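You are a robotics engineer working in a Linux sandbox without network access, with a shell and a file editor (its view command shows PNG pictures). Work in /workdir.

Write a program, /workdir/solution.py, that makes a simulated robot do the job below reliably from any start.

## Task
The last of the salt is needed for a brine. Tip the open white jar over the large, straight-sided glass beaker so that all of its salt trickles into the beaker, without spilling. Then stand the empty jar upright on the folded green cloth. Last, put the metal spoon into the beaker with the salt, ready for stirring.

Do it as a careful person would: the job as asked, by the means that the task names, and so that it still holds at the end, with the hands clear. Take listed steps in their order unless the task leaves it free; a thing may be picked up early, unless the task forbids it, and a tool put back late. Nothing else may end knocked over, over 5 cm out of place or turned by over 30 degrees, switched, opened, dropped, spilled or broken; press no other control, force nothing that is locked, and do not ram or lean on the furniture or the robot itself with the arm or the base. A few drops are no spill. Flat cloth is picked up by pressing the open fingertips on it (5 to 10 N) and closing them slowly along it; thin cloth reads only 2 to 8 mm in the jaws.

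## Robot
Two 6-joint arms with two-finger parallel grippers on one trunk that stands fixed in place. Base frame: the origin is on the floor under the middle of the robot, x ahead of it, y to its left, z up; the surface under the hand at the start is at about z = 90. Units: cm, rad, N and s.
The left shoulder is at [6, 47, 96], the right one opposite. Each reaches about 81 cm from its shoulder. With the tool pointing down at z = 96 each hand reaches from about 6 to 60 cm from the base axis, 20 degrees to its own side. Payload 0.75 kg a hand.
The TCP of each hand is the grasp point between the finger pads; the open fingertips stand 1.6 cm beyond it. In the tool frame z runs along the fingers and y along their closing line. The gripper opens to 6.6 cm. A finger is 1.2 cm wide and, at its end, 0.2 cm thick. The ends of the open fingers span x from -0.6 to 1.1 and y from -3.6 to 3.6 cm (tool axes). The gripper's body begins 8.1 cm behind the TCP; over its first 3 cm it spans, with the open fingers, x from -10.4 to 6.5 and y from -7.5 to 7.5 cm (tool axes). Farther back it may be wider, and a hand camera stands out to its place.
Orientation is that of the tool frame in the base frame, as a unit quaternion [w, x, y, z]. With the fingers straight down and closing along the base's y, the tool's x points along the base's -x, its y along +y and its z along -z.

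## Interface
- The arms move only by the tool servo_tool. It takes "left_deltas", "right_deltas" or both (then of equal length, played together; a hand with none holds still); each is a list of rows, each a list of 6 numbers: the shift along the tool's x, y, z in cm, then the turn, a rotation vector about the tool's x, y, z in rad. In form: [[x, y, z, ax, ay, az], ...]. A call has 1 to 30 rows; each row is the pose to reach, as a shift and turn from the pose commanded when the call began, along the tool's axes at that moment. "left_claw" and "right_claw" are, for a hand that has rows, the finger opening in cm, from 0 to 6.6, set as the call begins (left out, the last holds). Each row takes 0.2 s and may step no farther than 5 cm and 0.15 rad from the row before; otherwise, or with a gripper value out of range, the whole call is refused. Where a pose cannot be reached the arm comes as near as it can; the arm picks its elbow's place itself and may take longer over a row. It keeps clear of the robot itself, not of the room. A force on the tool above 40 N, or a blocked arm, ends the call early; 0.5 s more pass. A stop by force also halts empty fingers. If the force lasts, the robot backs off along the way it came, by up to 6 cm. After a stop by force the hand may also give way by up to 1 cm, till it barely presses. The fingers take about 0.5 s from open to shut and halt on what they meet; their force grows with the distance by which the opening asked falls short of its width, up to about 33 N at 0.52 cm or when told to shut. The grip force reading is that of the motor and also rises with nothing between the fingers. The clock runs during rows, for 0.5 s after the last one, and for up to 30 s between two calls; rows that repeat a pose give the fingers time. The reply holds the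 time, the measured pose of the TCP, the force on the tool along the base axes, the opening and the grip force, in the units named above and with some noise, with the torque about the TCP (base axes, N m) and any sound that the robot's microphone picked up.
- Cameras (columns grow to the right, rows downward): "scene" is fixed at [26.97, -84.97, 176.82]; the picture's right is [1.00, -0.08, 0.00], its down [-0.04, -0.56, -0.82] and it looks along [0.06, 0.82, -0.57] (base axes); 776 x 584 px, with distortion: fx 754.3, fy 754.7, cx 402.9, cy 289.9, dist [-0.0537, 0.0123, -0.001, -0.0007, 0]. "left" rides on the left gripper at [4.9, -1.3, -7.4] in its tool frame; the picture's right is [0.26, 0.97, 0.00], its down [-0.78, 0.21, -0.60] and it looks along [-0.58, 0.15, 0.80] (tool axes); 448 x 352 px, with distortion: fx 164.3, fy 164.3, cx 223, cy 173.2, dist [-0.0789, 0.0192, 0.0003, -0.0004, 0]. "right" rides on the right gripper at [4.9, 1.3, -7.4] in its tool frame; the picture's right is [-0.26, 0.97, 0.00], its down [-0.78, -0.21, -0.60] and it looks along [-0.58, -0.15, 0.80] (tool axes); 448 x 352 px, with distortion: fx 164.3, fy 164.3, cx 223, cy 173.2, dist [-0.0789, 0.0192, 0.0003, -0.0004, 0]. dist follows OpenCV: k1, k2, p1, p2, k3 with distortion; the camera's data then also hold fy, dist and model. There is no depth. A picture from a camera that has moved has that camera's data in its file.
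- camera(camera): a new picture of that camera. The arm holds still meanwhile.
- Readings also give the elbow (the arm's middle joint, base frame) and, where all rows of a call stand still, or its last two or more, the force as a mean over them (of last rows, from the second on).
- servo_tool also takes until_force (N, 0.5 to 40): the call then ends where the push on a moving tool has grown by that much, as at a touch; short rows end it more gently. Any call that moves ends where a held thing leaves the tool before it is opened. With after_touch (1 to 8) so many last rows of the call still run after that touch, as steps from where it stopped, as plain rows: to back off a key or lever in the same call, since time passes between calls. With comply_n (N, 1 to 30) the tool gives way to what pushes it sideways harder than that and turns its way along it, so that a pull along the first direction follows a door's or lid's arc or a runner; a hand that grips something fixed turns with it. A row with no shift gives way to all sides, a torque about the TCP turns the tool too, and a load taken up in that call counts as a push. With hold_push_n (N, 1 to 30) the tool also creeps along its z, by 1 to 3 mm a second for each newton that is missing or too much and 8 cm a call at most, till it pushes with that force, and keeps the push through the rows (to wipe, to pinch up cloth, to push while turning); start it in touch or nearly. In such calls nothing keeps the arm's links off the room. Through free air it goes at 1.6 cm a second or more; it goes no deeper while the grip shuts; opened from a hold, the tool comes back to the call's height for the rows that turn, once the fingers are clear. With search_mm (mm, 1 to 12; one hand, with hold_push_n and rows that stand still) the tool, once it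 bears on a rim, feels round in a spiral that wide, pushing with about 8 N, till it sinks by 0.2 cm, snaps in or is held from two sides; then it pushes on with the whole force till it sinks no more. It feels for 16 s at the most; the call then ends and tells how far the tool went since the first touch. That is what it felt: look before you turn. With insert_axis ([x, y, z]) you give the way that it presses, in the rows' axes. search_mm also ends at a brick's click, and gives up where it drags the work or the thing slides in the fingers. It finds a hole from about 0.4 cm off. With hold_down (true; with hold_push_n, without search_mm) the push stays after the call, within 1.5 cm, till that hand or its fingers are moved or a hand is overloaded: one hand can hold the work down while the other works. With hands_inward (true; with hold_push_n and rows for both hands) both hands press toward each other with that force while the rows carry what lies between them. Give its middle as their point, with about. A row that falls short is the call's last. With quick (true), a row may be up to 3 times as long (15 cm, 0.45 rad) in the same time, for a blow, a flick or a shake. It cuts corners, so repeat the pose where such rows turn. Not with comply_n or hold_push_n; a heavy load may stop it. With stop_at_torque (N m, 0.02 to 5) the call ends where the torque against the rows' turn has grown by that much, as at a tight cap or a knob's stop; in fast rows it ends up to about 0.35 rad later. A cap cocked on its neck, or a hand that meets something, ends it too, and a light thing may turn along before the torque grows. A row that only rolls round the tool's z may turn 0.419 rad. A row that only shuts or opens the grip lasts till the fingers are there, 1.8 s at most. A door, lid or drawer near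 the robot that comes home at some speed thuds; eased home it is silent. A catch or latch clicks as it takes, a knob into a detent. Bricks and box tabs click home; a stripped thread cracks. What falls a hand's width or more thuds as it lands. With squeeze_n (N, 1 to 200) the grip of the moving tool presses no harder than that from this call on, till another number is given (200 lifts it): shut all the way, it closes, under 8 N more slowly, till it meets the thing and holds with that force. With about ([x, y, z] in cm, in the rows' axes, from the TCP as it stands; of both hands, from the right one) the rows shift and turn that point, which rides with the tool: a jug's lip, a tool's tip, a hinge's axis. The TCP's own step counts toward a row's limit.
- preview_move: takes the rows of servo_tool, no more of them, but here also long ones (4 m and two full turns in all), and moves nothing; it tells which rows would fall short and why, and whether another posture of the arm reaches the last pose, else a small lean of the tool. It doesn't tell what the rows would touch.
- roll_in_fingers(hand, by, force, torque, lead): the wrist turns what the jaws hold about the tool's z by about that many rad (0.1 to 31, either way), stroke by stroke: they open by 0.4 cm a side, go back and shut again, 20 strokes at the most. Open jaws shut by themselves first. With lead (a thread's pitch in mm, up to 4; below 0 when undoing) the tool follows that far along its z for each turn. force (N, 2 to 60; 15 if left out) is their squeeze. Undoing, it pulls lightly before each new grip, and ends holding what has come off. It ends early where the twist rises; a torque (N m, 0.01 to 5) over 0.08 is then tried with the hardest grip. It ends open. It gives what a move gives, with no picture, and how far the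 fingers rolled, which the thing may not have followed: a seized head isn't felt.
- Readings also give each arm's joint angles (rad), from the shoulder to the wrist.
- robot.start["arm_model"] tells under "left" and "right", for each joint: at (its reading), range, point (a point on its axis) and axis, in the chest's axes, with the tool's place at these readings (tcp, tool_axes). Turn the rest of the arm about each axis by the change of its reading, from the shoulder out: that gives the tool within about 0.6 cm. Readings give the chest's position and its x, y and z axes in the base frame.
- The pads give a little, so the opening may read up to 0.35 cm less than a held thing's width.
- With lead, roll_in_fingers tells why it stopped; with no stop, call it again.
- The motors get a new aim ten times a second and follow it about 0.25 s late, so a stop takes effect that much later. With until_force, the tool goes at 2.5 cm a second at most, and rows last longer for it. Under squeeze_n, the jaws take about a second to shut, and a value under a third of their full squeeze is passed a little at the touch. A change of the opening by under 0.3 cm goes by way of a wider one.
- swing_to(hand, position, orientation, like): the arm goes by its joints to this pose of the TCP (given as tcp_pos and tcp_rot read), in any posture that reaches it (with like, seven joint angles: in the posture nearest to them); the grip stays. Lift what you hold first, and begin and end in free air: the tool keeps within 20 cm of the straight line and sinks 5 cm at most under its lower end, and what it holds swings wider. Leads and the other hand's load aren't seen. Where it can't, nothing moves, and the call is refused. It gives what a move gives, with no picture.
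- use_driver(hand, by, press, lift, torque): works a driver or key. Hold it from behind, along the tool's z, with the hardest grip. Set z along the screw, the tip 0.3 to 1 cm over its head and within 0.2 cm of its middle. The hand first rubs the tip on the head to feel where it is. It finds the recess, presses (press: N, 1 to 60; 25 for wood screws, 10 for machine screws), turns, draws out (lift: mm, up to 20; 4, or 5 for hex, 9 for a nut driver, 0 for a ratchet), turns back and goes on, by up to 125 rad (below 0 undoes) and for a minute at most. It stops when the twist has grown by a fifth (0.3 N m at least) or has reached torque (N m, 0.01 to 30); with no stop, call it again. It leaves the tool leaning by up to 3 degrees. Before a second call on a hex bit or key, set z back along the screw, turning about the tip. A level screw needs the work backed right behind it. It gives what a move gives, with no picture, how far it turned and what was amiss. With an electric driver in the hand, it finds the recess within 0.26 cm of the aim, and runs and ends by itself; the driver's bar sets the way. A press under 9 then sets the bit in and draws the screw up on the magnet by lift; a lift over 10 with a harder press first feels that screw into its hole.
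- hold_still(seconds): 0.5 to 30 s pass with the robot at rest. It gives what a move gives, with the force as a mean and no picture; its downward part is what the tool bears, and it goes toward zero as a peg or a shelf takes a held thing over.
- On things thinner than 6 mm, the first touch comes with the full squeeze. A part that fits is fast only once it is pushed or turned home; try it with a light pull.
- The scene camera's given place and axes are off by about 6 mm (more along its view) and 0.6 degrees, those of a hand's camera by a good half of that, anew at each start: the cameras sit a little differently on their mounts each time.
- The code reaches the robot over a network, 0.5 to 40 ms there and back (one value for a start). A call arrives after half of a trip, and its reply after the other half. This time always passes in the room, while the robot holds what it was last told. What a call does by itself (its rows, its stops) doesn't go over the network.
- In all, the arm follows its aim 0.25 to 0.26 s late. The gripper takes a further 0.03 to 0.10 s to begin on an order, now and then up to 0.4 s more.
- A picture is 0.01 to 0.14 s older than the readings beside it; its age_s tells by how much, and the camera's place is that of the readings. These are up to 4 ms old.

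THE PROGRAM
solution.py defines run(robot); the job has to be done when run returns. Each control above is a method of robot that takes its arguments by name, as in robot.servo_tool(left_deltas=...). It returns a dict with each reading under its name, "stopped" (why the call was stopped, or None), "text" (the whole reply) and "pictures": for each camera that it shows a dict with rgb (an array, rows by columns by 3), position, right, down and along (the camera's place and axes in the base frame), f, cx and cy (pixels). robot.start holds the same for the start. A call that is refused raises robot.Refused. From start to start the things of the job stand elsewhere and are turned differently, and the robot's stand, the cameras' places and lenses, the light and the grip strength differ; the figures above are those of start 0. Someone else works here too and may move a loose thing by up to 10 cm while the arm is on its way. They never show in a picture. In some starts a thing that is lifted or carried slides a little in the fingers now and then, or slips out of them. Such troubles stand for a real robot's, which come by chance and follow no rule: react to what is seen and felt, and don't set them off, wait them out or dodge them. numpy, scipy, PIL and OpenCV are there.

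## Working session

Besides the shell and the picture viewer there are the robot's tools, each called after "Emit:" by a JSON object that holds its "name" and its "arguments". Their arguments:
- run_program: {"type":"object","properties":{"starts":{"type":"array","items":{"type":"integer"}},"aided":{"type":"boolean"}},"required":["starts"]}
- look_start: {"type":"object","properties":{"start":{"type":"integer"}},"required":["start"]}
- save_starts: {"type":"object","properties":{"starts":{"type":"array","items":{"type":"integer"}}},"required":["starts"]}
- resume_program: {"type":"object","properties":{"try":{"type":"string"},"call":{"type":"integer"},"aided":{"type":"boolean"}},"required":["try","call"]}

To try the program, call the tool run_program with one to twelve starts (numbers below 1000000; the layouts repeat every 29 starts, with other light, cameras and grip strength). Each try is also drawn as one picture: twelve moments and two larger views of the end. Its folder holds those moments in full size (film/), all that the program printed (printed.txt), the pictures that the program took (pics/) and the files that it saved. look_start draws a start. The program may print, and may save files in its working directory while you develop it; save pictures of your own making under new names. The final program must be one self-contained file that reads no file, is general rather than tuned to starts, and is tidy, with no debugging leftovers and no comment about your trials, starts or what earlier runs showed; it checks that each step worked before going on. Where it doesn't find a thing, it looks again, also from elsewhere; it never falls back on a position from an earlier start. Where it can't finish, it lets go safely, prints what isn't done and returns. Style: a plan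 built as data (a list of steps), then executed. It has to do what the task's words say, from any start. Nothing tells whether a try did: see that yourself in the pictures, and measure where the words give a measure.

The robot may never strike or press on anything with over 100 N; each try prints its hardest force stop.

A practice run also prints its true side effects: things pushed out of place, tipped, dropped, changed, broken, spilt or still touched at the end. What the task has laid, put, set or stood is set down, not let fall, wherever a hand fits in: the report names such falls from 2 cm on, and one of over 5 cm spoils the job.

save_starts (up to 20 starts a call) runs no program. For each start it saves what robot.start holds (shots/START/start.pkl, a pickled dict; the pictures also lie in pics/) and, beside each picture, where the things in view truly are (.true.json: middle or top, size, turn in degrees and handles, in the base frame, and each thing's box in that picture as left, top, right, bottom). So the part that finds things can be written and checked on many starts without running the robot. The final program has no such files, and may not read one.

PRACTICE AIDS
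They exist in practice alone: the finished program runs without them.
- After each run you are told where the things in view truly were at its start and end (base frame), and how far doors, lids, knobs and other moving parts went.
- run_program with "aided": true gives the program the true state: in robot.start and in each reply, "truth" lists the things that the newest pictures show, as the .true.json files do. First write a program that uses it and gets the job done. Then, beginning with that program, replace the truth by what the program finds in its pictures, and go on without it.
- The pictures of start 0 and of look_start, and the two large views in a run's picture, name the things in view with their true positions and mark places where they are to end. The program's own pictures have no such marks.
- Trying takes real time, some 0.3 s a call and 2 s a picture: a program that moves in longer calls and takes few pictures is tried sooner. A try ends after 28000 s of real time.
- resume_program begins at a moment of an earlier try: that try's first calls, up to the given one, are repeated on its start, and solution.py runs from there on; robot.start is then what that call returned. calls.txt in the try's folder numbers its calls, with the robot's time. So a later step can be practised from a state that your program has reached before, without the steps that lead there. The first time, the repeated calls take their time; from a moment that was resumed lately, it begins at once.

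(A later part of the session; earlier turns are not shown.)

```bash
cd /workdir && cat src/7_job.py
```

```text
# ---------------------------------------------------------------- the job

# Where the left hand looks first: target, yaw and pitch in degrees, distance.
SURVEY = [((42, 28, 92), -5, 70, 36), ((44, 2, 94), -35, 55, 40), ((45, -10, 96), -95, 48, 42)]
# Further ways to look at a place: change of yaw and pitch in degrees, distance.
SECOND_LOOKS = [(0, 60, 24), (45, 75, 26), (-45, 50, 22)]
SEARCH_LOOKS = [(spot, 0, 70, 30) for spot in [(40, -12), (40, 8), (54, -6), (36, -24), (56, 18), (42, 36)]]
GRIP_WIDTHS = {"jar": (5.4, 6.45), "spoon": (0.09, 0.87)}
# The pour halts for a look between these stages: first and last of TILTS, turn per row.
POUR_STAGES = [(0, 5, 0.1), (5, 10, 0.04), (10, 15, 0.03)]
REGRIP_COST = 12
GRAINY = 2.2
PLAIN_HANDLE, FAINT_HANDLE = 0.48, 0.3


class Job:
    def __init__(self, robot):
        self.link = Link(robot)
        self.arms = self.left, self.right = Arm(self.link, "left"), Arm(self.link, "right")
        self.bench = Bench(self.link, {arm.side: arm for arm in self.arms})
        (_, self.jar, self.beaker, self.spoon), self.cloth = self.bench.things, self.bench.cloth
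        self.tipped = self.dipped = False
        self.busy, self.attempts = None, np.zeros((2, len(GRIP_COSTS)))

    def other(self, arm):
        return self.right if arm is self.left else self.left

    def nearest_free_arm(self, place):
        return min(self.arms, key=lambda arm: (len(arm.load), length(place - SHOULDER[arm.side])))

    def fixtures(self, arm, *without):
        """The obstacles for a hand that works down at the bench while the other one keeps away."""
        return self.bench.obstacles(arm, BENCH - 4, [self.other(arm), *without])

    # ---- looking

    def watch(self, arm, target, pitch, far, aside=0.0, keep_off=()):
        """Bring a hand's camera to where it sees the target; tells whether it could."""
        target = np.array(target, float)
        there = [thing for thing in self.bench.things if thing.standing and length(level(thing.origin - target)) < 2]
        poses = viewpoints(target, bearing(target - SHOULDER[arm.side]) + aside * DEG, pitch * DEG, far,
                           self.bench.obstacles(arm, 0, there, known_only=True), self.link.robot.start["pictures"]["scene"]["position"])
        obstacles = self.bench.obstacles(arm)
        try:
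            arm.begin(*poses, obstacles + list(keep_off), obstacles)
        except NoRoute:
            return False
        return True

    def look_until(self, settled, looks, wanted=(), doubt=0.8):
        """Look from here, then in each of the given ways, until a question is settled; tells whether it is."""
        def look():
            self.bench.look(wanted=wanted, doubt=doubt)
            return bool(settled())

        def move(place, aside, pitch, far):
            target = at_height(place, BENCH + 3)
            return self.watch(self.nearest_free_arm(target), target, pitch, far, aside)

        return look() or any(move(*way) and look() for way in looks)

    def find(self, thing, doubt=0.8):
        if not (thing.found or self.look_until(lambda: thing.found, search(thing), [thing], doubt)):
            raise Trouble(f"the {thing.name} is nowhere to be seen")

    def make_way(self, arm, postures, aside=0):
        """Have the other hand keep an eye on the beaker, clear of this arm's postures to come."""
        keep_off = [tube(self.beaker.origin + 25 * UP, -99, 15), *itertools.chain(*map(arm.as_obstacles, postures))]
        any(self.watch(self.other(arm), self.beaker.origin - 4 * UP, 42, far, aside, keep_off) for far in (30, 50))

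    def check_over_beaker(self, thing, planned, postures):
        """Inspect a held thing, and see, if need be from elsewhere, that the beaker stands where it is expected."""
        self.inspect(thing)
        for aside in (50, -50):
            if not self.beaker.found:
                self.make_way(thing.holder, postures, aside)
                self.inspect(thing)
        if not self.beaker.found or length(self.beaker.origin - planned) > 1.5:
            raise Trouble(f"the beaker isn't seen under the {thing.name}")

    def survey(self):
        bench, wanted = self.bench, [self.bench.balance, self.jar, self.beaker]
        views = [] if any(thing.standing for thing in wanted) else bench.views
        for target, yaw, pitch, far in SURVEY:
            if self.watch(self.left, target, pitch, far, yaw - bearing(target - SHOULDER["left"]) / DEG):
                views.append(bench.snap("left"))
        bench.look([], wanted, 1.5, views)
        for thing in wanted:
            if not thing.standing:
                self.find(thing, 1.5)
        self.watch(self.left, self.jar.origin - 2 * UP, 55, 20)
        self.watch(self.right, self.beaker.origin - 5 * UP, 65, 28, 30)
        bench.look(["left", "right"], doubt=1.5)
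        self.find(self.beaker)
        if self.cloth.origin is None:
            self.find(self.cloth)

    def knows_bench(self):
        return all(thing.standing for thing in self.bench.things[:3]) and self.cloth.origin is not None

    # ---- holding

    def grip(self, arm, thing, origin, lift):
        """Shut the jaws on a thing that is between them, lift it and see how it sits."""
        arm.set_jaws(0)
        if not GRIP_WIDTHS[thing.name][0] < arm.width < GRIP_WIDTHS[thing.name][1]:
            raise Trouble(f"the jaws shut to {arm.width} cm, which doesn't fit the {thing.name}")
        tcp, axes = arm.pose
        thing.holder, thing.mark = arm, None
        thing.in_tool = thing.as_taken = (origin - tcp) @ axes * [1, 0, 1], axes.T @ thing.frame
        arm.load = load_balls(thing.kind, *thing.in_tool)
        arm.glide(tcp + lift * UP)
        self.inspect(thing)

    def inspect(self, thing):
        """Make sure that a thing is still in the fingers, and see how it sits and where the beaker is."""
        if slipped(thing):
            raise Trouble(f"the {thing.name} has slipped out of the fingers")
        self.bench.look(wanted=[self.beaker])

    def lose_hold(self, thing):
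        tcp, axes = thing.holder.pose
        origin, frame = tcp + axes @ thing.in_tool[0], axes @ thing.in_tool[1]
        thing.height = thing.kind.height + CLOTH_HEIGHT * (length(level(origin - self.cloth.origin)) < CLOTH_HALF)
        thing.origin, thing.frame = at_height(origin, thing.height), turn(2, bearing(frame[:, 0]))
        thing.holder.load = np.zeros((0, 4))
        thing.holder, thing.seen = None, []
        self.dipped = thing is self.spoon and length(level(origin - self.beaker.origin)) < RIM_RADIUS

    def release(self, thing):
        self.lose_hold(thing)
        self.back_off()

    def back_off(self):
        """Open the hand that is at work, its fingertips off the bench, and draw it back and up."""
        arm, opening = self.busy
        tcp, axes = arm.pose
        if tcp[2] < BENCH + 3:
            arm.glide(tcp + (0.15 + opening / 2 * abs(axes[2, 1])) * UP)
        arm.set_jaws(opening)
        back = -unit(axes[:, 2] + 0.12 * UP)
        arm.glide(arm.pose[0] + 3 * back + 0.3 * UP)
        self.busy = None
        with contextlib.suppress(NoRoute):
            arm.glide(arm.pose[0] + 4.5 * back + 2.5 * UP, pace=2)
        if opening < OPEN and arm.room(arm.q, self.fixtures(arm), hand_balls(OPEN)) > 2 * LEAST_ROOM:
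            arm.set_jaws(OPEN)

    def free_places(self, thing, step, turns, ends):
        """Places on the bench with room for a held thing, which reaches to these ends, and what each costs."""
        choice = grid(*(np.arange(low, high, step) for low, high in WORK_AREA), np.arange(turns) * 2 * np.pi / turns)
        origins, frames = at_height(choice, BENCH), turn(2, choice[:, 2])
        taken = self.bench.footprints([*self.bench.things, *self.bench.patches])
        room = np.min([leeway(origins + end * frames[..., 0], taken) for end in ends], 0) - thing.kind.radius
        cost = 0.15 * length(level(origins - thing.origin)) + np.maximum(5 - room, 0)
        return origins[room > 2.5], frames[room > 2.5], cost[room > 2.5]

    # ---- the jar

    def neck_grips(self, arm, top):
        return from_all_sides(arm, top, partial(neck_grip, top), APPROACH + [(0, 3)])

    def set_downs(self, spot):
        return from_all_sides(self.jar.holder, spot, partial(standing, spot, self.jar.in_tool),
                              [(0, 3)] + APPROACH[::-1])

    def best_pour(self, arm, in_tool):
        """The cost of the best way for an arm to pour, its style, the hand's heading and the joint path."""
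        rim, aside = self.beaker.origin, np.arange(-90, 91, 5) * DEG
        yaws = bearing(rim - SHOULDER[arm.side]) + aside
        best = np.inf, None, None, []
        for style in grid([1, -1], np.array([30, 20, 10, 0]) * DEG, [0, 0.6, 1.2]):
            cost = 25 * (30 * DEG - style[1]) + 10 * style[2]
            if cost < best[0]:
                poses = turned_about(rim, yaws, *pouring(in_tool, *style))
                way = arm.best(*poses, cost + 2 * np.abs(aside), self.fixtures(arm, self.beaker, self.jar))
                if way.cost < best[0]:
                    best = way.cost, style, yaws[way.number], way.path
        return best

    def take_jar_to_pour(self):
        """The arm on the cloth's side pours, unless the other one can do it much better."""
        def cost(arm):
            return self.best_pour(arm, JAR_IN_TOOL)[0] + REGRIP_COST * (arm is not self.cloth_side())
        self.hold_jar(min(self.arms, key=cost))

    def take_jar_to_stand(self):
        self.hold_jar(self.cloth_side())

    def cloth_side(self):
        return self.left if self.cloth.origin[1] > -5 else self.right

    def hold_jar(self, arm):
        """Get the jar firmly into this hand, by way of the bench if it is held otherwise or out of reach."""
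        jar = self.jar
        if jar.holder:
            self.inspect(jar)
        else:
            self.find(jar)
            way = arm.best(*self.neck_grips(arm, jar.origin)[1], self.fixtures(arm, jar))
            self.pick_up_jar(arm if len(way.path) else self.other(arm))
        if jar.holder is not arm or not held_firmly(jar):
            self.put_jar_aside(arm)
            self.find(jar)
            self.pick_up_jar(arm)

    def pick_up_jar(self, arm):
        jar, top = self.jar, self.jar.origin
        yaws, poses = self.neck_grips(arm, top)
        self.make_way(arm, arm.best(*poses, self.fixtures(arm, jar)).path)
        if arm.width < OPEN - 0.1:
            arm.set_jaws(OPEN)
        yaw = yaws[arm.begin(*poses, self.bench.obstacles(arm, BENCH - 1, [jar]), self.bench.obstacles(arm))]
        top = self.jar_before_hand(arm, top, ("scene", "left", "right"))
        self.busy = arm, OPEN
        for stage, slack in zip(APPROACH[1:], [(0.25, 0.1, 0.5), (0.2, 0.25, 0.3)]):
            for _ in range(5):
                arm.settle(arm.glide(*neck_grip(top, yaw, *stage)), 0.13)
                top = self.jar_before_hand(arm, top, [arm.side])
                tcp, axes = neck_grip(top, yaw, *stage)
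                if np.all(np.abs((tcp - arm.pose[0]) @ axes) < slack):
                    break
            else:
                raise Trouble("the fingers don't line up with the jar's neck")
        self.grip(arm, jar, top, 3.5)

    def jar_before_hand(self, arm, expected, cameras):
        """The jar's top as the hand that is to take it sees it."""
        beaker = self.beaker.origin
        self.bench.look(cameras, [self.jar])
        tops = [seen.origin for seen in self.jar.seen if seen.view.camera == arm.side]
        if not tops or length(tops[0] - expected) > 2:
            raise Trouble("the jar is no longer where it was")
        if length(self.beaker.origin - beaker) > 2:
            raise Trouble("the beaker is no longer where it was")
        return tops[0]

    def pour(self):
        arm, jar, beaker = self.jar.holder, self.jar, self.beaker
        self.find(beaker)
        planned = beaker.origin
        _, style, yaw, path = self.best_pour(arm, jar.in_tool)
        if not len(path):
            raise Trouble("the arm has no clear way to tip the jar over the beaker")
        if arm.room(path, self.other(arm).as_obstacles()).min() < AMPLE_ROOM:
            self.make_way(arm, path[::5])
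        arm.travel(path[:1], self.bench.obstacles(arm), jar.in_tool[1][:, 2])
        self.check_over_beaker(jar, planned, path[::5])
        if not held_firmly(jar):
            raise Trouble("the jar has slid in the fingers")
        way_back = []
        try:
            for first, last, turn_pace in POUR_STAGES:
                if first:
                    self.inspect(jar)
                if length(beaker.origin - planned) > 1.5:
                    raise Trouble("the beaker is no longer under the jar")
                poses = turned_about(beaker.origin, yaw, *pouring(jar.in_tool, *style))
                path = arm.joint_path(*poses)[first:last + 1]
                arm.settle(path[0], 0.5)
                arm.follow(path[1:], 1.5, turn_pace)
                way_back = [*path[::-1], *way_back]
            self.link.call("hold_still", seconds=3)
            self.tipped = True
        finally:
            if way_back and not slipped(jar):
                arm.follow(way_back, 1.5)

    def salt_is_in_beaker(self):
        def heap_shows():
            floor = at_height(self.beaker.origin, BENCH + 1.5)
            return self.beaker.found and any((speckle(view, floor, 2) or 0) > GRAINY for view in self.bench.views)
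        return self.tipped and self.look_until(heap_shows, around(self.beaker), [self.beaker])

    def set_jar_down(self, spot, under=None):
        """Stand the held jar on a spot of the bench, or of what is to lie under it."""
        arm, jar, bench = self.jar.holder, self.jar, self.bench
        yaws, poses = self.set_downs(spot)
        path = arm.best(*poses, self.fixtures(arm)).path
        if len(path) and arm.room(path, self.other(arm).as_obstacles()).min() < AMPLE_ROOM:
            self.make_way(arm, path)
        yaw = yaws[arm.begin(*poses, bench.obstacles(arm, BENCH - 4), bench.obstacles(arm),
                             None if self.tipped else jar.in_tool[1][:, 2])]
        beaker = self.beaker.origin
        self.inspect(jar)
        if length(self.beaker.origin - beaker) > 2 or under and length(under.origin - spot) > 3.2:
            raise Trouble("the beaker or the cloth is no longer where it was")
        arm.touch_down(*standing(spot, jar.in_tool, yaw))
        self.release(jar)

    def put_jar_aside(self, taker):
        """Stand the jar on the nearest free place from which the taker can pick it up."""
        if not self.spoon.standing:
            with contextlib.suppress(Trouble):
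                self.find(self.spoon)
        arm, best = self.jar.holder, (np.inf, None)
        spots, _, costs = self.free_places(self.jar, 3, 1, [0])
        for k in np.argsort(costs):
            if costs[k] < best[0] - 6:
                taking = self.neck_grips(taker, spots[k] + JAR_HEIGHT * UP)[1]
                cost = (costs[k] + arm.best(*self.set_downs(spots[k])[1], self.fixtures(arm)).cost
                        + taker.best(*taking, self.fixtures(taker)).cost)
                best = (cost, spots[k]) if cost < best[0] else best
        if best[1] is None:
            raise Trouble("there is no free place for the jar")
        self.set_jar_down(best[1])

    def stand_jar(self):
        self.find(self.cloth)
        arm, shifts = self.jar.holder, grid([0, -1.5, 1.5], [0, -1.5, 1.5], [0])
        shift = min(shifts, key=lambda shift: 3 * length(shift) + arm.best(
            *self.set_downs(self.cloth.origin + shift)[1], self.fixtures(arm)).cost)
        self.set_jar_down(self.cloth.origin + shift, self.cloth)

    def jar_is_on_cloth(self):
        if self.jar.holder:
            return False
        self.find(self.jar)
        self.find(self.cloth)
        return length(level(self.jar.origin - self.cloth.origin)) < CLOTH_HALF - JAR_RADIUS + 0.5

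    def jar_is_empty(self):
        """Look into the standing jar from above. Where no camera gets there, its time upside down has to do."""
        if not self.jar_is_on_cloth():
            return False
        arm, jar = self.cloth_side(), self.jar
        try:
            arm.begin(*overlooks(jar.origin), self.bench.obstacles(arm), self.bench.obstacles(arm))
        except NoRoute:
            print("The jar stands too far off for a look into it.")
            return True
        self.bench.look([arm.side], [jar])
        view = self.bench.views[0]
        view.sight[:] = 300
        graininess = speckle(view, jar.seen[0].origin, 1.6) if jar.found else None
        if graininess is None:
            raise Trouble("the inside of the jar can't be seen")
        return graininess < GRAINY

    # ---- the spoon

    def dips(self, in_tool):
        """Runs of tool poses that lower a spoon, held so, into the beaker, and what each costs."""
        origins, frames, cost = spoon_dips(self.beaker.origin)
        return *tool_for(origins, frames, in_tool), cost

    def best_dip(self, arm, in_tool):
        return arm.best(*self.dips(in_tool), self.fixtures(arm), laden_hand(SPOON, in_tool))

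    def grip_costs(self):
        """For each arm, what each grip on the spoon costs, with the way into the beaker and earlier attempts."""
        dips = np.minimum([[self.best_dip(arm, spoon_grip(number)).cost for number in range(len(DIP_GRIPS))]
                           for arm in self.arms], 3 * REGRIP_COST)
        others = np.full((2, len(OTHER_GRIPS)), dips.min() + REGRIP_COST + 2)
        return GRIP_COSTS + np.c_[dips, others] + 3 * self.attempts

    def take_spoon(self):
        """Get the spoon into a hand that can put it in. If it lies badly for that, it is first laid down anew."""
        spoon = self.spoon
        if spoon.holder:
            self.inspect(spoon)
        else:
            self.pick_up_spoon()
        if not len(self.best_dip(spoon.holder, spoon.in_tool).path):
            self.lay_spoon_down()
            self.pick_up_spoon()

    def pick_up_spoon(self):
        spoon, hand = self.spoon, hand_balls(SPOON_OPENING)
        self.find(spoon)
        ways = [arm.best(*lying(spoon.origin, spoon.frame, SPOON_GRIPS), costs, self.fixtures(arm), hand)
                for arm, costs in zip(self.arms, self.grip_costs())]
        side = np.argmin([way.cost for way in ways])
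        arm, way = self.arms[side], ways[side]
        if not len(way.path):
            raise Trouble("no arm can take the spoon as it lies")
        in_tool = spoon_grip(way.number)
        self.make_way(arm, [*way.path, *self.best_dip(arm, in_tool).path[::4]])
        arm.set_jaws(SPOON_OPENING)
        arm.travel(way.path[:1], self.bench.obstacles(arm))
        planned, beaker = spoon.origin, self.beaker.origin
        self.bench.look(wanted=[spoon])
        if not spoon.found or length(spoon.origin - planned) > 1.5 or length(self.beaker.origin - beaker) > 1.5:
            raise Trouble("the spoon or the beaker is no longer where it was")
        self.busy = arm, SPOON_OPENING
        tcp, axes = tool_for(spoon.origin, spoon.frame, in_tool)
        arm.touch_down(tcp, axes, 0.33)
        touching = at_height(tcp, arm.pose[0][2] - 0.1)
        arm.glide(touching, axes, 0.5, press=True)
        self.bench.look(["scene", arm.side], [spoon])
        if length(tool_for(spoon.origin, spoon.frame, in_tool)[0] - tcp) > 1.2:
            raise Trouble("the spoon is no longer between the fingers")
        self.attempts[side] += (GRIP_CHOICES == GRIP_CHOICES[way.number]).mean(1) ** 2
        arm.set_jaws(1.6)
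        arm.glide(touching - abs(axes[2, 1]) * UP, axes, 0.5, press=True)
        self.grip(arm, spoon, spoon.origin, 4)

    def lay_spoon_down(self):
        """Lay the held spoon on a free place, turned so that it can be taken well."""
        arm, spoon, hand = self.spoon.holder, self.spoon, hand_balls(SPOON_OPENING)
        origins, frames, cost = self.free_places(spoon, 5, 12, [-SPOON_HALF, 0, SPOON_HALF])
        retaking = np.full(len(cost), 5.0 * REGRIP_COST)
        for taker, prices in zip(self.arms, self.grip_costs()):
            for number in np.argsort(prices[:len(DIP_GRIPS)])[:4]:
                poses = lying(origins, frames, spoon_grip(number))
                for way in taker.rate(*poses, np.full(len(cost), prices[number]), self.fixtures(taker), hand):
                    retaking[way.number] = min(retaking[way.number], way.cost)
        poses = *lying(origins, frames, spoon.as_taken), cost + retaking
        self.make_way(arm, arm.best(*poses, self.fixtures(arm), hand).path)
        number = arm.begin(*poses, self.bench.obstacles(arm, BENCH - 4), self.bench.obstacles(arm), balls=hand)
        self.inspect(spoon)
        arm.touch_down(*tool_for(origins[number], frames[number], spoon.as_taken))
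        self.release(spoon)

    def dip_spoon(self):
        arm, spoon, beaker, bench = self.spoon.holder, self.spoon, self.beaker, self.bench
        self.find(beaker)
        number = arm.begin(*self.dips(spoon.in_tool), bench.obstacles(arm, BENCH - 4), bench.obstacles(arm),
                           balls=laden_hand(SPOON, spoon.in_tool))
        self.check_over_beaker(spoon, beaker.origin, [arm.q])
        tcp, axes, _ = self.dips(spoon.in_tool)
        path = arm.joint_path(tcp[number], axes[number])
        if (length(tcp[number, 0] - arm.pose[0]) > 2.5 or np.abs(path[0] - arm.q).max() > 0.4
                or arm.room(path, bench.obstacles(arm, BENCH - 4), laden_hand(SPOON, spoon.in_tool)).min() < LEAST_ROOM / 2):
            raise Trouble("the spoon has shifted in the fingers")
        arm.follow(path[0])
        arm.settle(path[0], 0.25)
        arm.follow(path[1:], 0.9)
        self.inspect(spoon)
        bowl = spoon.origin + spoon.frame @ SPOON_BOWL[-1] - beaker.origin
        if length(level(bowl)) > RIM_RADIUS + 0.5 or bowl[2] > -BEAKER_HEIGHT / 2:
            arm.follow(path[::-1], 0.9)
            raise Trouble("the spoon's bowl has not gone into the beaker")
        self.release(spoon)
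        self.watch(arm, beaker.origin - 3 * UP, 50, 24, (bearing(axes[number, 0, :, 2]) - arm.q[0]) / DEG)

    def spoon_is_in_beaker(self):
        """Steel can mirror itself out of sight, so a faint handle counts if the spoon is nowhere on the bench."""
        def handle_shows():
            plainness.append(leaning_handle(self.bench.views, self.beaker.origin))
            return plainness[-1] > PLAIN_HANDLE

        plainness = []
        if not self.dipped or self.spoon.holder:
            return False
        if self.look_until(handle_shows, around(self.beaker), [self.beaker]):
            return True
        self.look_until(lambda: handle_shows() or self.spoon.found, search(self.spoon), [self.spoon])
        return max(plainness) > (PLAIN_HANDLE if self.spoon.found else FAINT_HANDLE)

    # ---- ending

    def clear_hands(self):
        for arm in self.arms:
            self.watch(arm, self.beaker.origin, 55, 36, keep_off=[tube(self.jar.origin + 12 * UP, -99, 14)])

    def hands_are_clear(self):
        things = [tube(thing.origin + 4 * UP, -99, 6) for thing in (self.jar, self.beaker) if thing.origin is not None]
        return len(things) < 2 or all(arm.room(arm.q, things) > 6 for arm in self.arms)

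    def recover(self):
        """Get into a state from which a step can begin anew."""
        self.cloth.forget()
        for thing in self.bench.things:
            thing.seen = []
            if thing.holder and slipped(thing):
                self.lose_hold(thing)
        if self.busy and not len(self.busy[0].load):
            with contextlib.suppress(Trouble):
                self.back_off()
            self.busy = None

    def carry_out(self, step):
        """Run a step's actions until its check holds; tells whether it does in the end."""
        for tries_left in range(step.tries, -1, -1):
            try:
                if step.check(self):
                    return True
                for action in step.actions if tries_left else ():
                    action(self)
            except Trouble as trouble:
                print(f"To {step.goal}: {trouble}.")
                self.recover()
        return False

    def let_go(self):
        self.bench.searched_out = True
        if self.jar.holder:
            self.put_jar_aside(self.jar.holder)
        if self.spoon.holder:
            self.lay_spoon_down()

    def hands_are_empty(self):
        return not (self.jar.holder or self.spoon.holder)


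def around(thing):
    return ((thing.origin, *look) for look in SECOND_LOOKS)


def search(thing):
    """Looks about a thing's last place, then all over the bench and about each place where it seems to be."""
    if thing.origin is not None:
        yield from around(thing)
    for look in SEARCH_LOOKS:
        thing.forget()
        yield look
        if thing.seen:
            yield from around(thing)


def slipped(thing):
    return thing.holder.width < GRIP_WIDTHS[thing.name][0]


def held_firmly(jar):
    """Whether the fingertips still reach the middle of the neck, under the rim, with the jar not swung far."""
    top, frame = jar.in_tool[0], facing_frame(jar.in_tool[1][:, 2])
    depth, _, height = (FINGERTIP - top) @ frame
    return depth > 0.05 and height < -0.1 and abs(frame[2, 2] + np.sin(GRIP_PITCH)) < 0.3


Step = namedtuple("Step", "goal actions check tries")
PLAN = [
    Step("find the things on the bench", [Job.survey], Job.knows_bench, 2),
    Step("pour the salt into the beaker", [Job.take_jar_to_pour, Job.pour], Job.salt_is_in_beaker, 8),
    Step("stand the jar on the cloth", [Job.take_jar_to_stand, Job.stand_jar], Job.jar_is_on_cloth, 6),
    Step("leave no salt in the jar", [Job.take_jar_to_pour, Job.pour, Job.take_jar_to_stand, Job.stand_jar],
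         Job.jar_is_empty, 3),
    Step("put the spoon into the beaker", [Job.take_spoon, Job.dip_spoon], Job.spoon_is_in_beaker, 8),
    Step("take the hands away", [Job.clear_hands], Job.hands_are_clear, 2),
]
GIVE_UP = [Step("set down what is held", [Job.let_go], Job.hands_are_empty, 3), PLAN[-1]]


def run(robot):
    job = Job(robot)
    for number, step in enumerate(PLAN):
        if not job.carry_out(step):
            undone = PLAN[number:-1] + [last for last in GIVE_UP if not job.carry_out(last)]
            print("Not done: " + "; ".join(left.goal for left in undone or [step]) + ".")
            return
    print("Done: the salt and the spoon are in the beaker, and the jar stands on the cloth.")
```

```bash
cd /workdir && cat src/5_things.py src/6_plans.py
```

```text
# ---------------------------------------------------------------- finding things

JAR_SKIN = [(3.1, 0), (3.2, 0.8), (3.35, 1.5), (3.55, 2.3), (4, 3.1), (4, 4.3), (4, 5.6), (4, 7), (3.9, 8.3)]

# vagueness: error of the outline; good: quality that proves a fit; faint: quality that bears out a known place;
# step: of the search; detail: pixels needed per cm.
Kind = namedtuple("Kind", "name shape height radius vagueness good faint step detail turns area")
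BALANCE = Kind("balance", balance_outline, BENCH, 10, 0.4, 0.45, 0.45, 1.0, 1.5, 1, ((32, 68), (-58, -12)))
JAR = Kind("jar", jar_outline, BENCH + JAR_HEIGHT, JAR_RADIUS, 0.08, 0.55, 0.55, 0.6, 2.5, 1, WORK_AREA)
BEAKER = Kind("beaker", beaker_outline, BENCH + BEAKER_HEIGHT, BEAKER_RADIUS, 0.15, 0.45, 0.42, 0.6, 2.5, 1, WORK_AREA)
SPOON = Kind("spoon", spoon_outline, BENCH, 0.5, 0.25, 0.43, 0.4, 0.75, 3.3, 48, WORK_AREA)
# Rounds of the search for how a held thing sits: slide, swing, number of swings, say of the other cameras.
SEATING = {"jar": [(1.5, 0.45, 15, 0.5), (0.4, 0.08, 15, 0), (0.12, 0.03, 15, 0)],
           "spoon": [(1.5, 1.5, 51, 1), (0.4, 0.08, 15, 1)]}


def drum(top, frame, circles, count=16):
    """Points on circles (radius, depth under the top) round the z axis of a frame."""
    around = heading(np.arange(count) * 2 * np.pi / count)
    return top + np.vstack([radius * around - depth * UP for radius, depth in circles]) @ frame.T


def weight(fits):
    """How much several views together speak for a thing being where they were fitted."""
    return sum(max(seen.quality - 0.27, -0.1) * seen.share for seen in fits)


def fused(fits, height):
    """The place at a known height on which several fits agree best."""
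    weights = [np.linalg.inv(3 * seen.covariance + 0.03 * np.eye(3)) for seen in fits] + [np.diag(1e4 * UP)]
    places = [seen.origin for seen in fits] + [height * UP]
    return np.linalg.solve(sum(weights), sum(w @ place for w, place in zip(weights, places)))


def gleams(spoon):
    """Whether a fitted spoon's bowl has the strong light and shade of polished steel."""
    bowl = drum(SPOON_BOWL[3] * [1, 0, 1], np.diag([1.5, 1, 1]), grid([0.3, 0.6, 0.9, 1.2], [0]), 12)
    points, view = spoon.origin + bowl @ spoon.frame.T, spoon.view
    shown = view.sees(points)
    return shown.mean() > 0.6 and np.std(sample(view.grey, view.project(points[shown]))) > 0.13


class Thing:
    """Something that is known by its outline: where it is, who holds it, how it was last seen."""

    def __init__(self, kind):
        self.kind, self.name, self.height = kind, kind.name, kind.height
        self.origin, self.frame, self.mark = None, np.eye(3), None
        self.holder = self.in_tool = self.as_taken = None
        self.seen, self.seen_from = [], []

    @property
    def standing(self):
        return self.mark is not None

    @property
    def found(self):
        """Whether the last look showed it. Glass and steel must have shown at this place from two sides."""
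        if not self.seen or self.kind in (BALANCE, JAR):
            return bool(self.seen)
        return np.inner(self.seen_from, self.seen_from).min() < np.cos(25 * DEG)

    def forget(self):
        self.mark, self.height, self.seen = None, self.kind.height, []

    def fits(self, views, origin, frame, doubt):
        spread = np.array([1, 1, 1, 0.008, 0.008, 0.1 if self.kind.turns > 1 else 0.005])
        fits = [fit_near(view, self.kind.shape, origin, frame, doubt, spread) for view in views
                if length(origin - view.position) < view.focal / self.kind.detail
                and view.trace(self.kind.shape(origin, frame, view.position))[3].mean() > 0.25]
        return [seen for seen in fits if seen.share > 0.3]

    def proven_by(self, fits, need=None):
        need = need or self.kind.good
        return any(seen.quality > need + max(0.8 - seen.share, 0) / 2 and seen.share > 0.5 for seen in fits)

    def newly_proven_by(self, fits):
        """A new place needs more: a slanting view of the beaker; a near one of the spoon, in which it gleams."""
        telling = fits
        if self.kind is BEAKER:
            telling = [seen for seen in fits if 0.2 < unit(seen.view.position - seen.origin)[2] < 0.88]
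        if self.kind is SPOON:
            telling = [seen for seen in fits if length(seen.origin - seen.view.position) < 38] * any(map(gleams, fits))
        return self.proven_by(telling) and weight(fits) > 0.28

    def likely_places(self, views, area, doubt, others):
        """The few poses in an area at which the views together show most of the outline."""
        step, frames = self.kind.step, turn(2, np.arange(self.kind.turns) * 2 * np.pi / self.kind.turns)
        xs, ys = (np.arange(low, high, step) for low, high in area)
        origins = at_height(grid(xs, ys), self.height)
        free = leeway(at_height(origins, BENCH), others) > self.kind.radius - 0.7
        total = np.zeros((len(frames), len(origins)))
        for view in views:
            score = np.zeros_like(total)
            wanted = maximum_filter(view.sees(origins).reshape(len(xs), -1), int(8 / step)).ravel()
            wanted &= free & (length(origins - view.position) < view.focal / self.kind.detail)
            for k, frame in enumerate(frames if wanted.any() else []):
                points, tangents, kinds, shown = self.kind.shape(origins[wanted], frame, view.position)
                sparse = Outline(points[..., ::2, :], tangents[..., ::2, :], kinds[::2], shown[..., ::2])
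                support, share = likeness(view, sparse, step / 3)
                score[k, wanted] = support - 0.15 * share
            wide = 1 + 2 * int(0.6 * doubt / step)
            total += 0.2 * score + maximum_filter(score.reshape(-1, len(xs), len(ys)), (1, wide, wide)).reshape(total.shape)
        places = []
        while len(places) < 4 and total.max() > 0.05:
            k, i = np.unravel_index(total.argmax(), total.shape)
            places.append((origins[i], frames[k]))
            total[np.ix_(frames[:, :, 0] @ frames[k, :, 0] > 0.9, length(origins - origins[i]) < 2.5)] = 0
        return places

    def rivals(self, views, area, doubt, others):
        """Fits at the likeliest free places of an area."""
        found = [self.fits(views, *place, doubt) for place in self.likely_places(views, area, doubt, others)]
        return [fits for fits in found
                if fits and leeway(at_height(fused(fits, self.height), BENCH), others) > self.kind.radius - 1.2]

    def locate(self, views, doubt, wanted, others):
        """Fits of the thing: at its old place, unless something nearby looks more like it, or where it is now."""
        fits = self.fits(views, self.origin, self.frame, doubt) if self.standing else []
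        plain = any(seen.quality > self.kind.good + 0.17 and seen.share > 0.7 for seen in fits)
        areas, need = [], self.kind.good
        if self.origin is not None and not plain and (wanted or any(seen.share > 0.5 for seen in fits)):
            areas.append(self.origin[:2, None] + [-13, 13])
            need = self.kind.faint
        for area in areas + [self.kind.area] * (wanted and not self.standing):
            better = [rival for rival in self.rivals(views, area, doubt, others) if weight(rival) > weight(fits) + 0.06]
            proven = list(filter(self.newly_proven_by, better))
            if proven:
                fits, need = max(proven, key=weight), self.kind.good
                break
            if fits and any(length(fused(rival, self.height) - self.origin) > 1.5 for rival in better):
                fits = []
        return [seen for seen in fits if seen.quality > need - 0.03] if self.proven_by(fits, need) else []


class Patch:
    """Something flat that is known by its colour."""

    def __init__(self, name, channel, radius, height):
        self.name, self.channel, self.radius, self.height = name, channel, radius, height
        self.origin, self.seen = None, False

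    @property
    def found(self):
        return self.seen

    def forget(self):
        self.seen = False

    def locate(self, views):
        xs, ys = (np.arange(low - 8, high + 8, 0.5) for low, high in WORK_AREA)
        points = at_height(grid(xs, ys), BENCH + 0.4 * self.height)
        say = np.array([view.sees(points) * np.maximum(unit(view.position - points)[:, 2] - 0.25, 0) ** 2
                        for view in views])
        tinted = np.array([sample(view.tint(self.channel), view.project(points)) > 0.2 for view in views])
        votes = (say * (2.0 * tinted - 1)).sum(0) / (say.sum(0) + 1e-6)
        disc = cv2.getStructuringElement(cv2.MORPH_ELLIPSE, (int(4 * self.radius) + 1,) * 2)
        cover = cv2.filter2D(votes.reshape(len(xs), -1), -1, disc / disc.sum(), borderType=cv2.BORDER_CONSTANT).ravel()
        self.seen = cover.max() > 0.4
        if self.seen:
            self.origin = at_height(points[cover > cover.max() - 0.05].mean(0), BENCH + self.height)


def leeway(points, obstacles):
    return np.min([np.full(points.shape[:-1], 99.0)] + [distance(points) for distance in obstacles], 0)


def speckle(view, middle, radius):
    """How grainy a level disc looks, as salt does, in units of the picture's own noise; None if it is hidden."""
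    points = drum(middle, np.eye(3), grid(np.linspace(0.3, 1, 6) * radius, [0]), 24)
    shown = view.sees(points)
    if shown.mean() < 0.6 or length(middle - view.position) > view.focal / 3.8:
        return None
    detail = np.abs(view.grey - blurred(view.grey, 1.5))
    return np.median(sample(detail, view.project(points[shown]))) / (np.median(detail) + 0.004)


def leaning_handle(views, rim):
    """How plainly the views together show a spoon's handle that rises from the salt and leans on the rim (up to 1)."""
    side, across_floor, foot, flip = grid(np.arange(0, 360, 4) * DEG, np.arange(-60, 61, 10) * DEG,
                                          [1.6, 2.4, 3.1], [0, np.pi]).T
    tips = rim + (0.6 - BEAKER_HEIGHT) * UP - foot[:, None] * heading(side + across_floor)
    down = unit(tips - rim - (BEAKER_RADIUS - 0.2) * heading(side))
    frames = turn(2, bearing(down)) @ turn(1, -np.arcsin(down[:, 2])) @ turn(0, flip) @ turn(1, 0.06)
    bars = tips[:, None] + (handle_line(np.linspace(-6.7, 2, 14)) - SPOON_BOWL[-1]) @ transposed(frames)
    support, share = 0, 0.7
    for view in views:
        pixels = view.project(bars)
        per_cm = view.focal / length(view.position - rim) * across(pixels[:, -1:] - pixels[:, :1])
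        off_salt = length(np.cross(unit(bars - view.position), at_height(rim, BENCH + 1.6) - view.position))
        shown = view.sees(bars) & (off_salt > BEAKER_RADIUS)
        left, middle, right = (np.array([sample(view.grey, pixels + (off + error) * per_cm) for error in (-0.2, 0, 0.2)])
                               for off in (-0.65, 0, 0.65))
        ridge = np.abs(middle - (left + right) / 2) - np.abs(left - right) / 2
        support, share = support + (np.clip(ridge / 0.1, 0, 1) * shown).mean(-1).max(0), share + shown.mean(-1)
    return np.max(support / share)


def handle_line(along):
    return np.c_[along, 0 * along, np.interp(along, *SPOON_HANDLE.T[::2])]


class Bench:
    """What the robot knows of the bench. Every look brings all of it up to date."""

    def __init__(self, link, arms):
        self.link, self.arms, self.searched_out = link, arms, False
        self.things = self.balance, self.jar, self.beaker, self.spoon = list(map(Thing, (BALANCE, JAR, BEAKER, SPOON)))
        self.patches = self.cloth, self.lid = Patch("cloth", 1, 9, CLOTH_HEIGHT), Patch("lid", 0, 3, LID_HEIGHT)
        views = {camera: View(camera, picture) for camera, picture in link.reply["pictures"].items()}
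        self.calibration = Calibration(arms, views)
        self.views = [self.take_in(view) for view in views.values()]

    def snap(self, camera):
        return self.take_in(View(camera, self.link.picture(camera)))

    def take_in(self, view):
        self.calibration.register(view)
        for side, arm in self.arms.items():
            if side == view.camera:
                tcp, axes = arm.pose
                for part, sign in itertools.product((BLADE_TIP + BLADE_ROOT, KNUCKLE), (1, -1)):
                    view.hide_behind(tcp + finger(part, arm.width, sign) @ axes.T, 0)
            else:
                view.hide_behind_balls(*body_balls(side, arm.q, hand_balls(arm.width)))
        if not any(thing.holder and thing.holder.side == view.camera for thing in self.things):
            self.calibration.add_lines(view)
        return view

    def look(self, cameras=("scene", "left", "right"), wanted=(), doubt=0.8, earlier=()):
        """Take pictures and place the things in them; doubt is how far off the calibration may still be."""
        views = self.views = list(earlier) + [self.snap(camera) for camera in cameras]
        self.calibration.adjust(views, rough=doubt > 1)
        for thing in self.things:
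            thing.seen = []
            if thing.holder:
                self.place_held(thing)
            elif thing in wanted or thing.standing and (thing is not self.balance or doubt > 1):
                self.place_standing(thing, doubt, thing in wanted)
            self.hide_behind(thing)
            if thing is self.jar:
                self.place_patches()
        self.calibration.adjust(views, rough=doubt > 1)
        for thing in self.things:
            if thing.standing:
                thing.origin = at_height(self.calibration.values[thing.mark:], thing.height)

    def place_standing(self, thing, doubt, wanted):
        others = self.footprints(self.things[:self.things.index(thing)] + [self.cloth] * (thing is self.spoon))
        thing.seen = thing.locate(self.views, doubt, wanted, others)
        if thing.seen:
            origin = fused(thing.seen, thing.height)
            if not thing.standing or length(origin - thing.origin) > 1.5 * doubt:
                thing.origin, thing.mark, thing.seen_from = origin, self.calibration.new_mark(origin), []
            if thing.kind.turns > 1:
                thing.frame = turn(2, bearing(sum(seen.frame[:, 0] * weight([seen]) for seen in thing.seen)))
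            for seen in thing.seen:
                self.calibration.add_sighting(thing.mark, thing.height, thing.kind.vagueness, seen)
                thing.seen_from.append(unit(seen.view.position - origin))

    def place_patches(self):
        for patch in self.patches:
            patch.locate(self.views)
        for view in self.views:
            view.hide_colours()

    def place_held(self, thing):
        """See how a held thing sits now: it may have slid, swung about the fingertips or rolled between them."""
        arm = thing.holder
        if any(view.camera == arm.side for view in self.views):
            rolled = arm.width < FLAT_HANDLE and abs(thing.in_tool[1][1, 1]) > 0.7
            guesses = rolled_flat(*thing.in_tool) if rolled else [thing.in_tool]
            thing.in_tool = max((self.seat(thing, guess) for guess in guesses), key=lambda seat: seat[0])[1]
        tcp, axes = arm.pose
        thing.origin, thing.frame = tcp + axes @ thing.in_tool[0], axes @ thing.in_tool[1]
        arm.load = load_balls(thing.kind, *thing.in_tool)

    def seat(self, thing, guess):
        """How well the views bear out a held thing's best pose near a guess, and that pose in the tool."""
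        (tcp, axes), (origin, frame) = thing.holder.pose, guess
        slides = np.eye(3)[::2] if thing is self.jar else 2 * frame.T[:1]
        for shift, swing, count, others_say in SEATING[thing.name]:
            moves = grid(*[np.linspace(-shift, shift, 9)] * len(slides), np.linspace(-swing, swing, count))
            swings = turn(1, moves[:, -1])
            origins, frames = FINGERTIP + moves[:, :-1] @ slides + swings @ (origin - FINGERTIP), swings @ frame
            score, proven = -0.02 * np.hypot(length(moves), 4 * moves[:, -1]), np.zeros(len(moves), bool)
            for view in self.views:
                own = view.camera == thing.holder.side
                if own or others_say:
                    outline = thing.kind.shape(tcp + origins @ axes.T, axes @ frames, view.position)
                    edges = outline._replace(shown=outline.shown & (outline.kinds != BLANK))
                    support, share = likeness(view, edges, shift / 10 if own else 0.3)
                    score += (support - 0.15 * share) * (1 if own else others_say)
                    proven |= support > (thing.kind.good - 0.1) * np.maximum(share, 0.35)
            best = score.argmax()
            origin, frame = origins[best], frames[best]
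        return score[best], (origin, frame) if proven[best] else guess

    def hide_behind(self, thing):
        for view in self.views:
            if thing is self.balance and thing.standing:
                for low, high in BALANCE_BOXES[:-1]:
                    view.hide_behind(thing.origin + grid(*zip(low, high)))
            if thing is self.jar and (thing.standing or thing.holder):
                view.hide_behind(drum(thing.origin, thing.frame, JAR_SKIN[::4], 10))

    def footprints(self, things):
        """What those of the things that are on the bench take up of it. The bench ends in front of the balance."""
        found = []
        for thing in things:
            if thing in self.patches:
                found += [tube(thing.origin, -99, 1.25 * thing.radius)] if thing.origin is not None else []
            elif thing.standing and thing is self.balance:
                low, high = thing.origin + BALANCE_BOXES.min((0, 1)), thing.origin + BALANCE_BOXES.max((0, 1))
                found += [box(level(low), high), box((0, -99, 0), (low[0] - 1, 99, 200))]
            elif thing.standing and thing is self.spoon:
                found.append(rod(*(thing.origin + end * thing.frame[:, 0] for end in (-6, 6)), 1.5))
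            elif thing.standing:
                found.append(tube(thing.origin, -99, thing.kind.radius))
        return found

    def obstacles(self, arm, floor=BENCH + CLOTH_HEIGHT, without=(), known_only=False):
        """All that an arm has to keep off, with wherever things not yet found may be. The floor covers flat ones."""
        found = [ground(floor), box((-60, 60, 102), (150, 90, 250)), box((62, -90, 138), (150, 90, 250))]
        known_only |= self.searched_out
        for other in self.arms.values():
            if other is not arm and other not in without:
                found += other.as_obstacles()
        if self.balance.standing:
            found += [box(*(self.balance.origin + corners)) for corners in BALANCE_BOXES]
        elif not known_only:
            found.append(box((30, -90, 0), (150, -10, 130)))
        for thing, inner, outer in ((self.jar, -9, JAR_RADIUS), (self.beaker, BEAKER_RADIUS - 0.2, RIM_RADIUS + 0.3)):
            if thing.standing and thing not in without:
                found.append(tube(thing.origin, inner, outer))
            elif not (thing.standing or thing.holder or known_only):
                found.append(box((24, -90, 0), (150, 90, thing.height)))
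        return found


def rolled_flat(origin, frame):
    """The two poses in the tool of a spoon whose handle has rolled from its edges onto its flat."""
    ends = origin + handle_line((FINGERTIP - origin) @ frame[:, 0] + np.array([-0.5, 0.5])) @ frame.T
    rolls = rotation(np.outer([np.pi / 2, -np.pi / 2], unit(ends[1] - ends[0])))
    return [(ends[0] + roll @ (origin - ends[0]), roll @ frame) for roll in rolls]


def load_balls(kind, origin, frame):
    """Balls that stand for a held jar or spoon."""
    if kind is JAR:
        return as_balls(drum(origin, frame, JAR_SKIN))
    edge = np.vstack([SPOON_HANDLE, SPOON_BOWL])
    return as_balls(origin + np.vstack([edge, edge * [1, -1, 1], [(4.8, 0, 0)]]) @ frame.T)


# ---------------------------------------------------------------- tool poses for each part of the job

CAMERA, SIGHT = np.array([4.9, 0, -7.4]), unit([-0.25, 0, 1])
GRIP_PITCH, GRIP_DEPTH, GRIP_DROP = 9 * DEG, 0.7, 0.7
APPROACH = [(7.5, 2.5), (3.0, 0.0), (0.0, 0.0)]
TILTS = np.arange(20, 171, 10) * DEG
LIP_SETBACK = 1.5
SPOON_OPENING = 2.8


def apply(axes, vectors):
    return np.einsum("...ij,...j->...i", axes, vectors)


def tool_for(origin, frame, in_tool):
    """The tool pose that gives a held thing this pose."""
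    axes = frame @ transposed(in_tool[1])
    return origin - apply(axes, in_tool[0]), axes


def laden_hand(kind, in_tool):
    """Balls for a hand that holds a thing or lets go of it. The spoon may touch what it is put into."""
    width, give = (OPEN, 0) if kind is JAR else (SPOON_OPENING, 0.7)
    return np.vstack([hand_balls(width), load_balls(kind, *in_tool) - [0, 0, 0, give]])


def viewpoints(target, yaw, pitch, far, blockers, onlooker):
    """Tool poses from which the hand's camera sees the target, and what each costs; the onlooker should see it too."""
    choice = grid(np.arange(-90, 91, 15) * DEG, np.arange(-20, 41, 10) * DEG, [-5, 0, 6, 13])
    axes = pointing(yaw + choice[:, 0], pitch + choice[:, 1])
    eyes = target - (far + choice[:, 2:]) * (axes @ SIGHT)
    line = np.linspace(target, eyes, 9, axis=1)[:, 2:]
    gap = np.min([(distance(line) / length(line - target)).min(1) for distance in blockers], 0)
    cost = length(choice * [8, 12, 0.35]) + 60 * np.clip(0.15 - gap, 0, 0.3)
    tcp = eyes - axes @ CAMERA
    aside = np.min([rod(target, onlooker, 0)(tcp - back * axes[..., 2]) for back in (0, 10, 20)], 0)
    return tcp[:, None], axes[:, None], cost + 0.5 * np.clip(13 - aside, 0, 6)


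def overlooks(top):
    """Tool poses from which the hand's camera looks down into the jar, and what each costs."""
    yaw, slant, roll, far = (grid(range(0, 360, 15), [0, 8, 16], [0, 180], [13, 16, 19]) * [DEG, DEG, DEG, 1]).T
    axes = pointing(yaw, np.pi / 2 - slant + 0.3 * np.cos(roll), roll)
    eyes = top + far[:, None] * unit(UP - slant[:, None] * heading(yaw))
    return (eyes - axes @ CAMERA)[:, None], axes[:, None], 15 * slant + roll


def neck_grip(top, yaw, back=0.0, rise=0.0):
    """The tool pose with the fingertips on either side of the jar's neck, or so far back and above."""
    axes = pointing(yaw, GRIP_PITCH)
    return top + (rise - GRIP_DROP) * UP + (GRIP_DEPTH - back) * heading(yaw) - axes @ FINGERTIP, axes


JAR_IN_TOOL = -neck_grip(np.zeros(3), 0.0)[0] @ pointing(0.0, GRIP_PITCH), pointing(0.0, GRIP_PITCH).T


def facing_frame(axis):
    """The frame of a held jar, in the tool's axes, whose x points the way of the fingers."""
    side = unit(np.cross(axis, UP))
    return np.stack([np.cross(side, axis), side, axis], 1)


def standing(spot, in_tool, yaw, back=0.0, rise=0.0):
    """The tool pose that has the held jar upright on a spot, or so far back and above."""
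    return tool_for(spot + (JAR_HEIGHT + rise) * UP - back * heading(yaw), turn(2, yaw),
                    (in_tool[0], facing_frame(in_tool[1][:, 2])))


def from_all_sides(arm, place, pose, stages):
    """Headings for a hand at a place, and the runs of poses and costs that go with them."""
    aside = np.arange(-120, 121, 7.5) * DEG
    yaws = bearing(place - SHOULDER[arm.side]) + aside
    tcp, axes = (np.stack(part, 1) for part in zip(*(pose(yaws, *stage) for stage in stages)))
    return yaws, (tcp, axes, 2 * np.abs(aside))


def pouring(in_tool, way, lead, short):
    """Tool poses for TILTS, about a beaker whose rim's middle is the origin, as low as there is room.

    The jar rolls to the given side; lead turns its lowest lip ahead of the lower finger, and short
    keeps the stream that much to the arm's side of the middle.
    """
    frames = (turn(1, np.arcsin(np.sin(TILTS) * np.sin(lead)))
              @ turn(0, way * np.arctan2(np.sin(TILTS) * np.cos(lead), np.cos(TILTS))))
    axis = frames[..., 2]
    top = -LIP_SETBACK * unit(level(axis)) - [short, 0, 0] - MOUTH_RADIUS * unit(axis * axis[:, 2:] - UP)
    tcp, axes = tool_for(top, frames, (in_tool[0], facing_frame(in_tool[1][:, 2])))
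    heights, balls = np.arange(1.5, 14, 0.25), laden_hand(JAR, in_tool)
    middles = tcp[:, None] + balls[:, :3] @ transposed(axes) + heights[:, None, None, None] * UP
    beaker, floor = tube(np.zeros(3), BEAKER_RADIUS - 0.8, RIM_RADIUS + 0.8), ground(LID_HEIGHT - BEAKER_HEIGHT)
    tight = (np.minimum(beaker(middles), floor(middles)) - balls[:, 3]).min(-1) < 1.5
    return tcp + np.where(tight, heights[:, None], heights[0]).max(0)[:, None] * UP, axes


def turned_about(origin, yaw, tcp, axes):
    spin = turn(2, yaw)[..., None, :, :]
    return origin + apply(spin, tcp), spin @ axes


def handle_grips(choices):
    """The spoon's poses in the tool for grips on its handle, and what each costs.

    The pads get round the handle's arch, but hardly under its flat end. Rolled, the camera sees the bowl.
    """
    along, lean, skew, roll = (choices * [1, DEG, DEG, DEG]).T
    frames = transposed(turn(0, skew) @ pointing(0.0, np.pi / 2 - lean, roll))
    tips = np.stack([along, 0 * along, 0.5 * np.abs(np.sin(lean)) + 1.7 * np.abs(np.sin(skew))], 1)
    cost = np.interp(along, [-5.5, -3, -1, 1.2], [30, 2, 0, 2]) + 12 * (lean - 0.3) ** 2 + 100 * skew ** 2 + 2 * (roll == 0)
    return (FINGERTIP - apply(frames, tips), frames), cost


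# Grips on the lying spoon: the place along it, and the hand's lean, skew and roll in degrees.
# The first kind can put the spoon into the beaker; the others get it out of an awkward place.
DIP_GRIPS = grid([-3.0, -2.4, -1.6], [0, 15, 30], [0], [0, 180])
OTHER_GRIPS = grid([-5.5, -4, -2.4, -1.2, 0, 1.2], range(-48, 49, 12), range(-24, 25, 8), [0, 180])
GRIP_CHOICES = np.vstack([DIP_GRIPS, OTHER_GRIPS])
SPOON_GRIPS, GRIP_COSTS = handle_grips(GRIP_CHOICES)


def spoon_grip(number):
    return SPOON_GRIPS[0][number], SPOON_GRIPS[1][number]


def lying(origins, frames, in_tool):
    """Runs of two tool poses for a spoon that lies so and is held so: over it, and on it."""
    tcp, axes = tool_for(origins, frames, in_tool)
    return np.stack([tcp + 5 * UP, tcp], -2).reshape(-1, 2, 3), np.stack([axes, axes], -3).reshape(-1, 2, 3, 3)


def spoon_dips(rim):
    """Runs of spoon poses from over the beaker down into it, bowl first, and what each costs."""
    leans = np.arange(-24, 25, 12) * DEG
    yaw, lean, skew, gap = grid(np.arange(0, 360, 15) * DEG, leans, leans, [1, 1.8, 2.6]).T
    frames = turn(2, yaw) @ turn(0, skew) @ turn(1, np.pi / 2 + lean)
    deepest = rim + (0.5 + gap - BEAKER_HEIGHT)[:, None] * UP + 4.6 * level(frames[..., 0])
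    tips = np.linspace(rim + 2.5 * UP, deepest, 5, axis=1)
    cost = 1.5 * gap ** 2 + 40 * np.maximum(np.hypot(lean, skew) - 0.3, 0)
    return tips - (frames @ SPOON_BOWL[-1])[:, None], np.repeat(frames[:, None], 5, 1), cost
```

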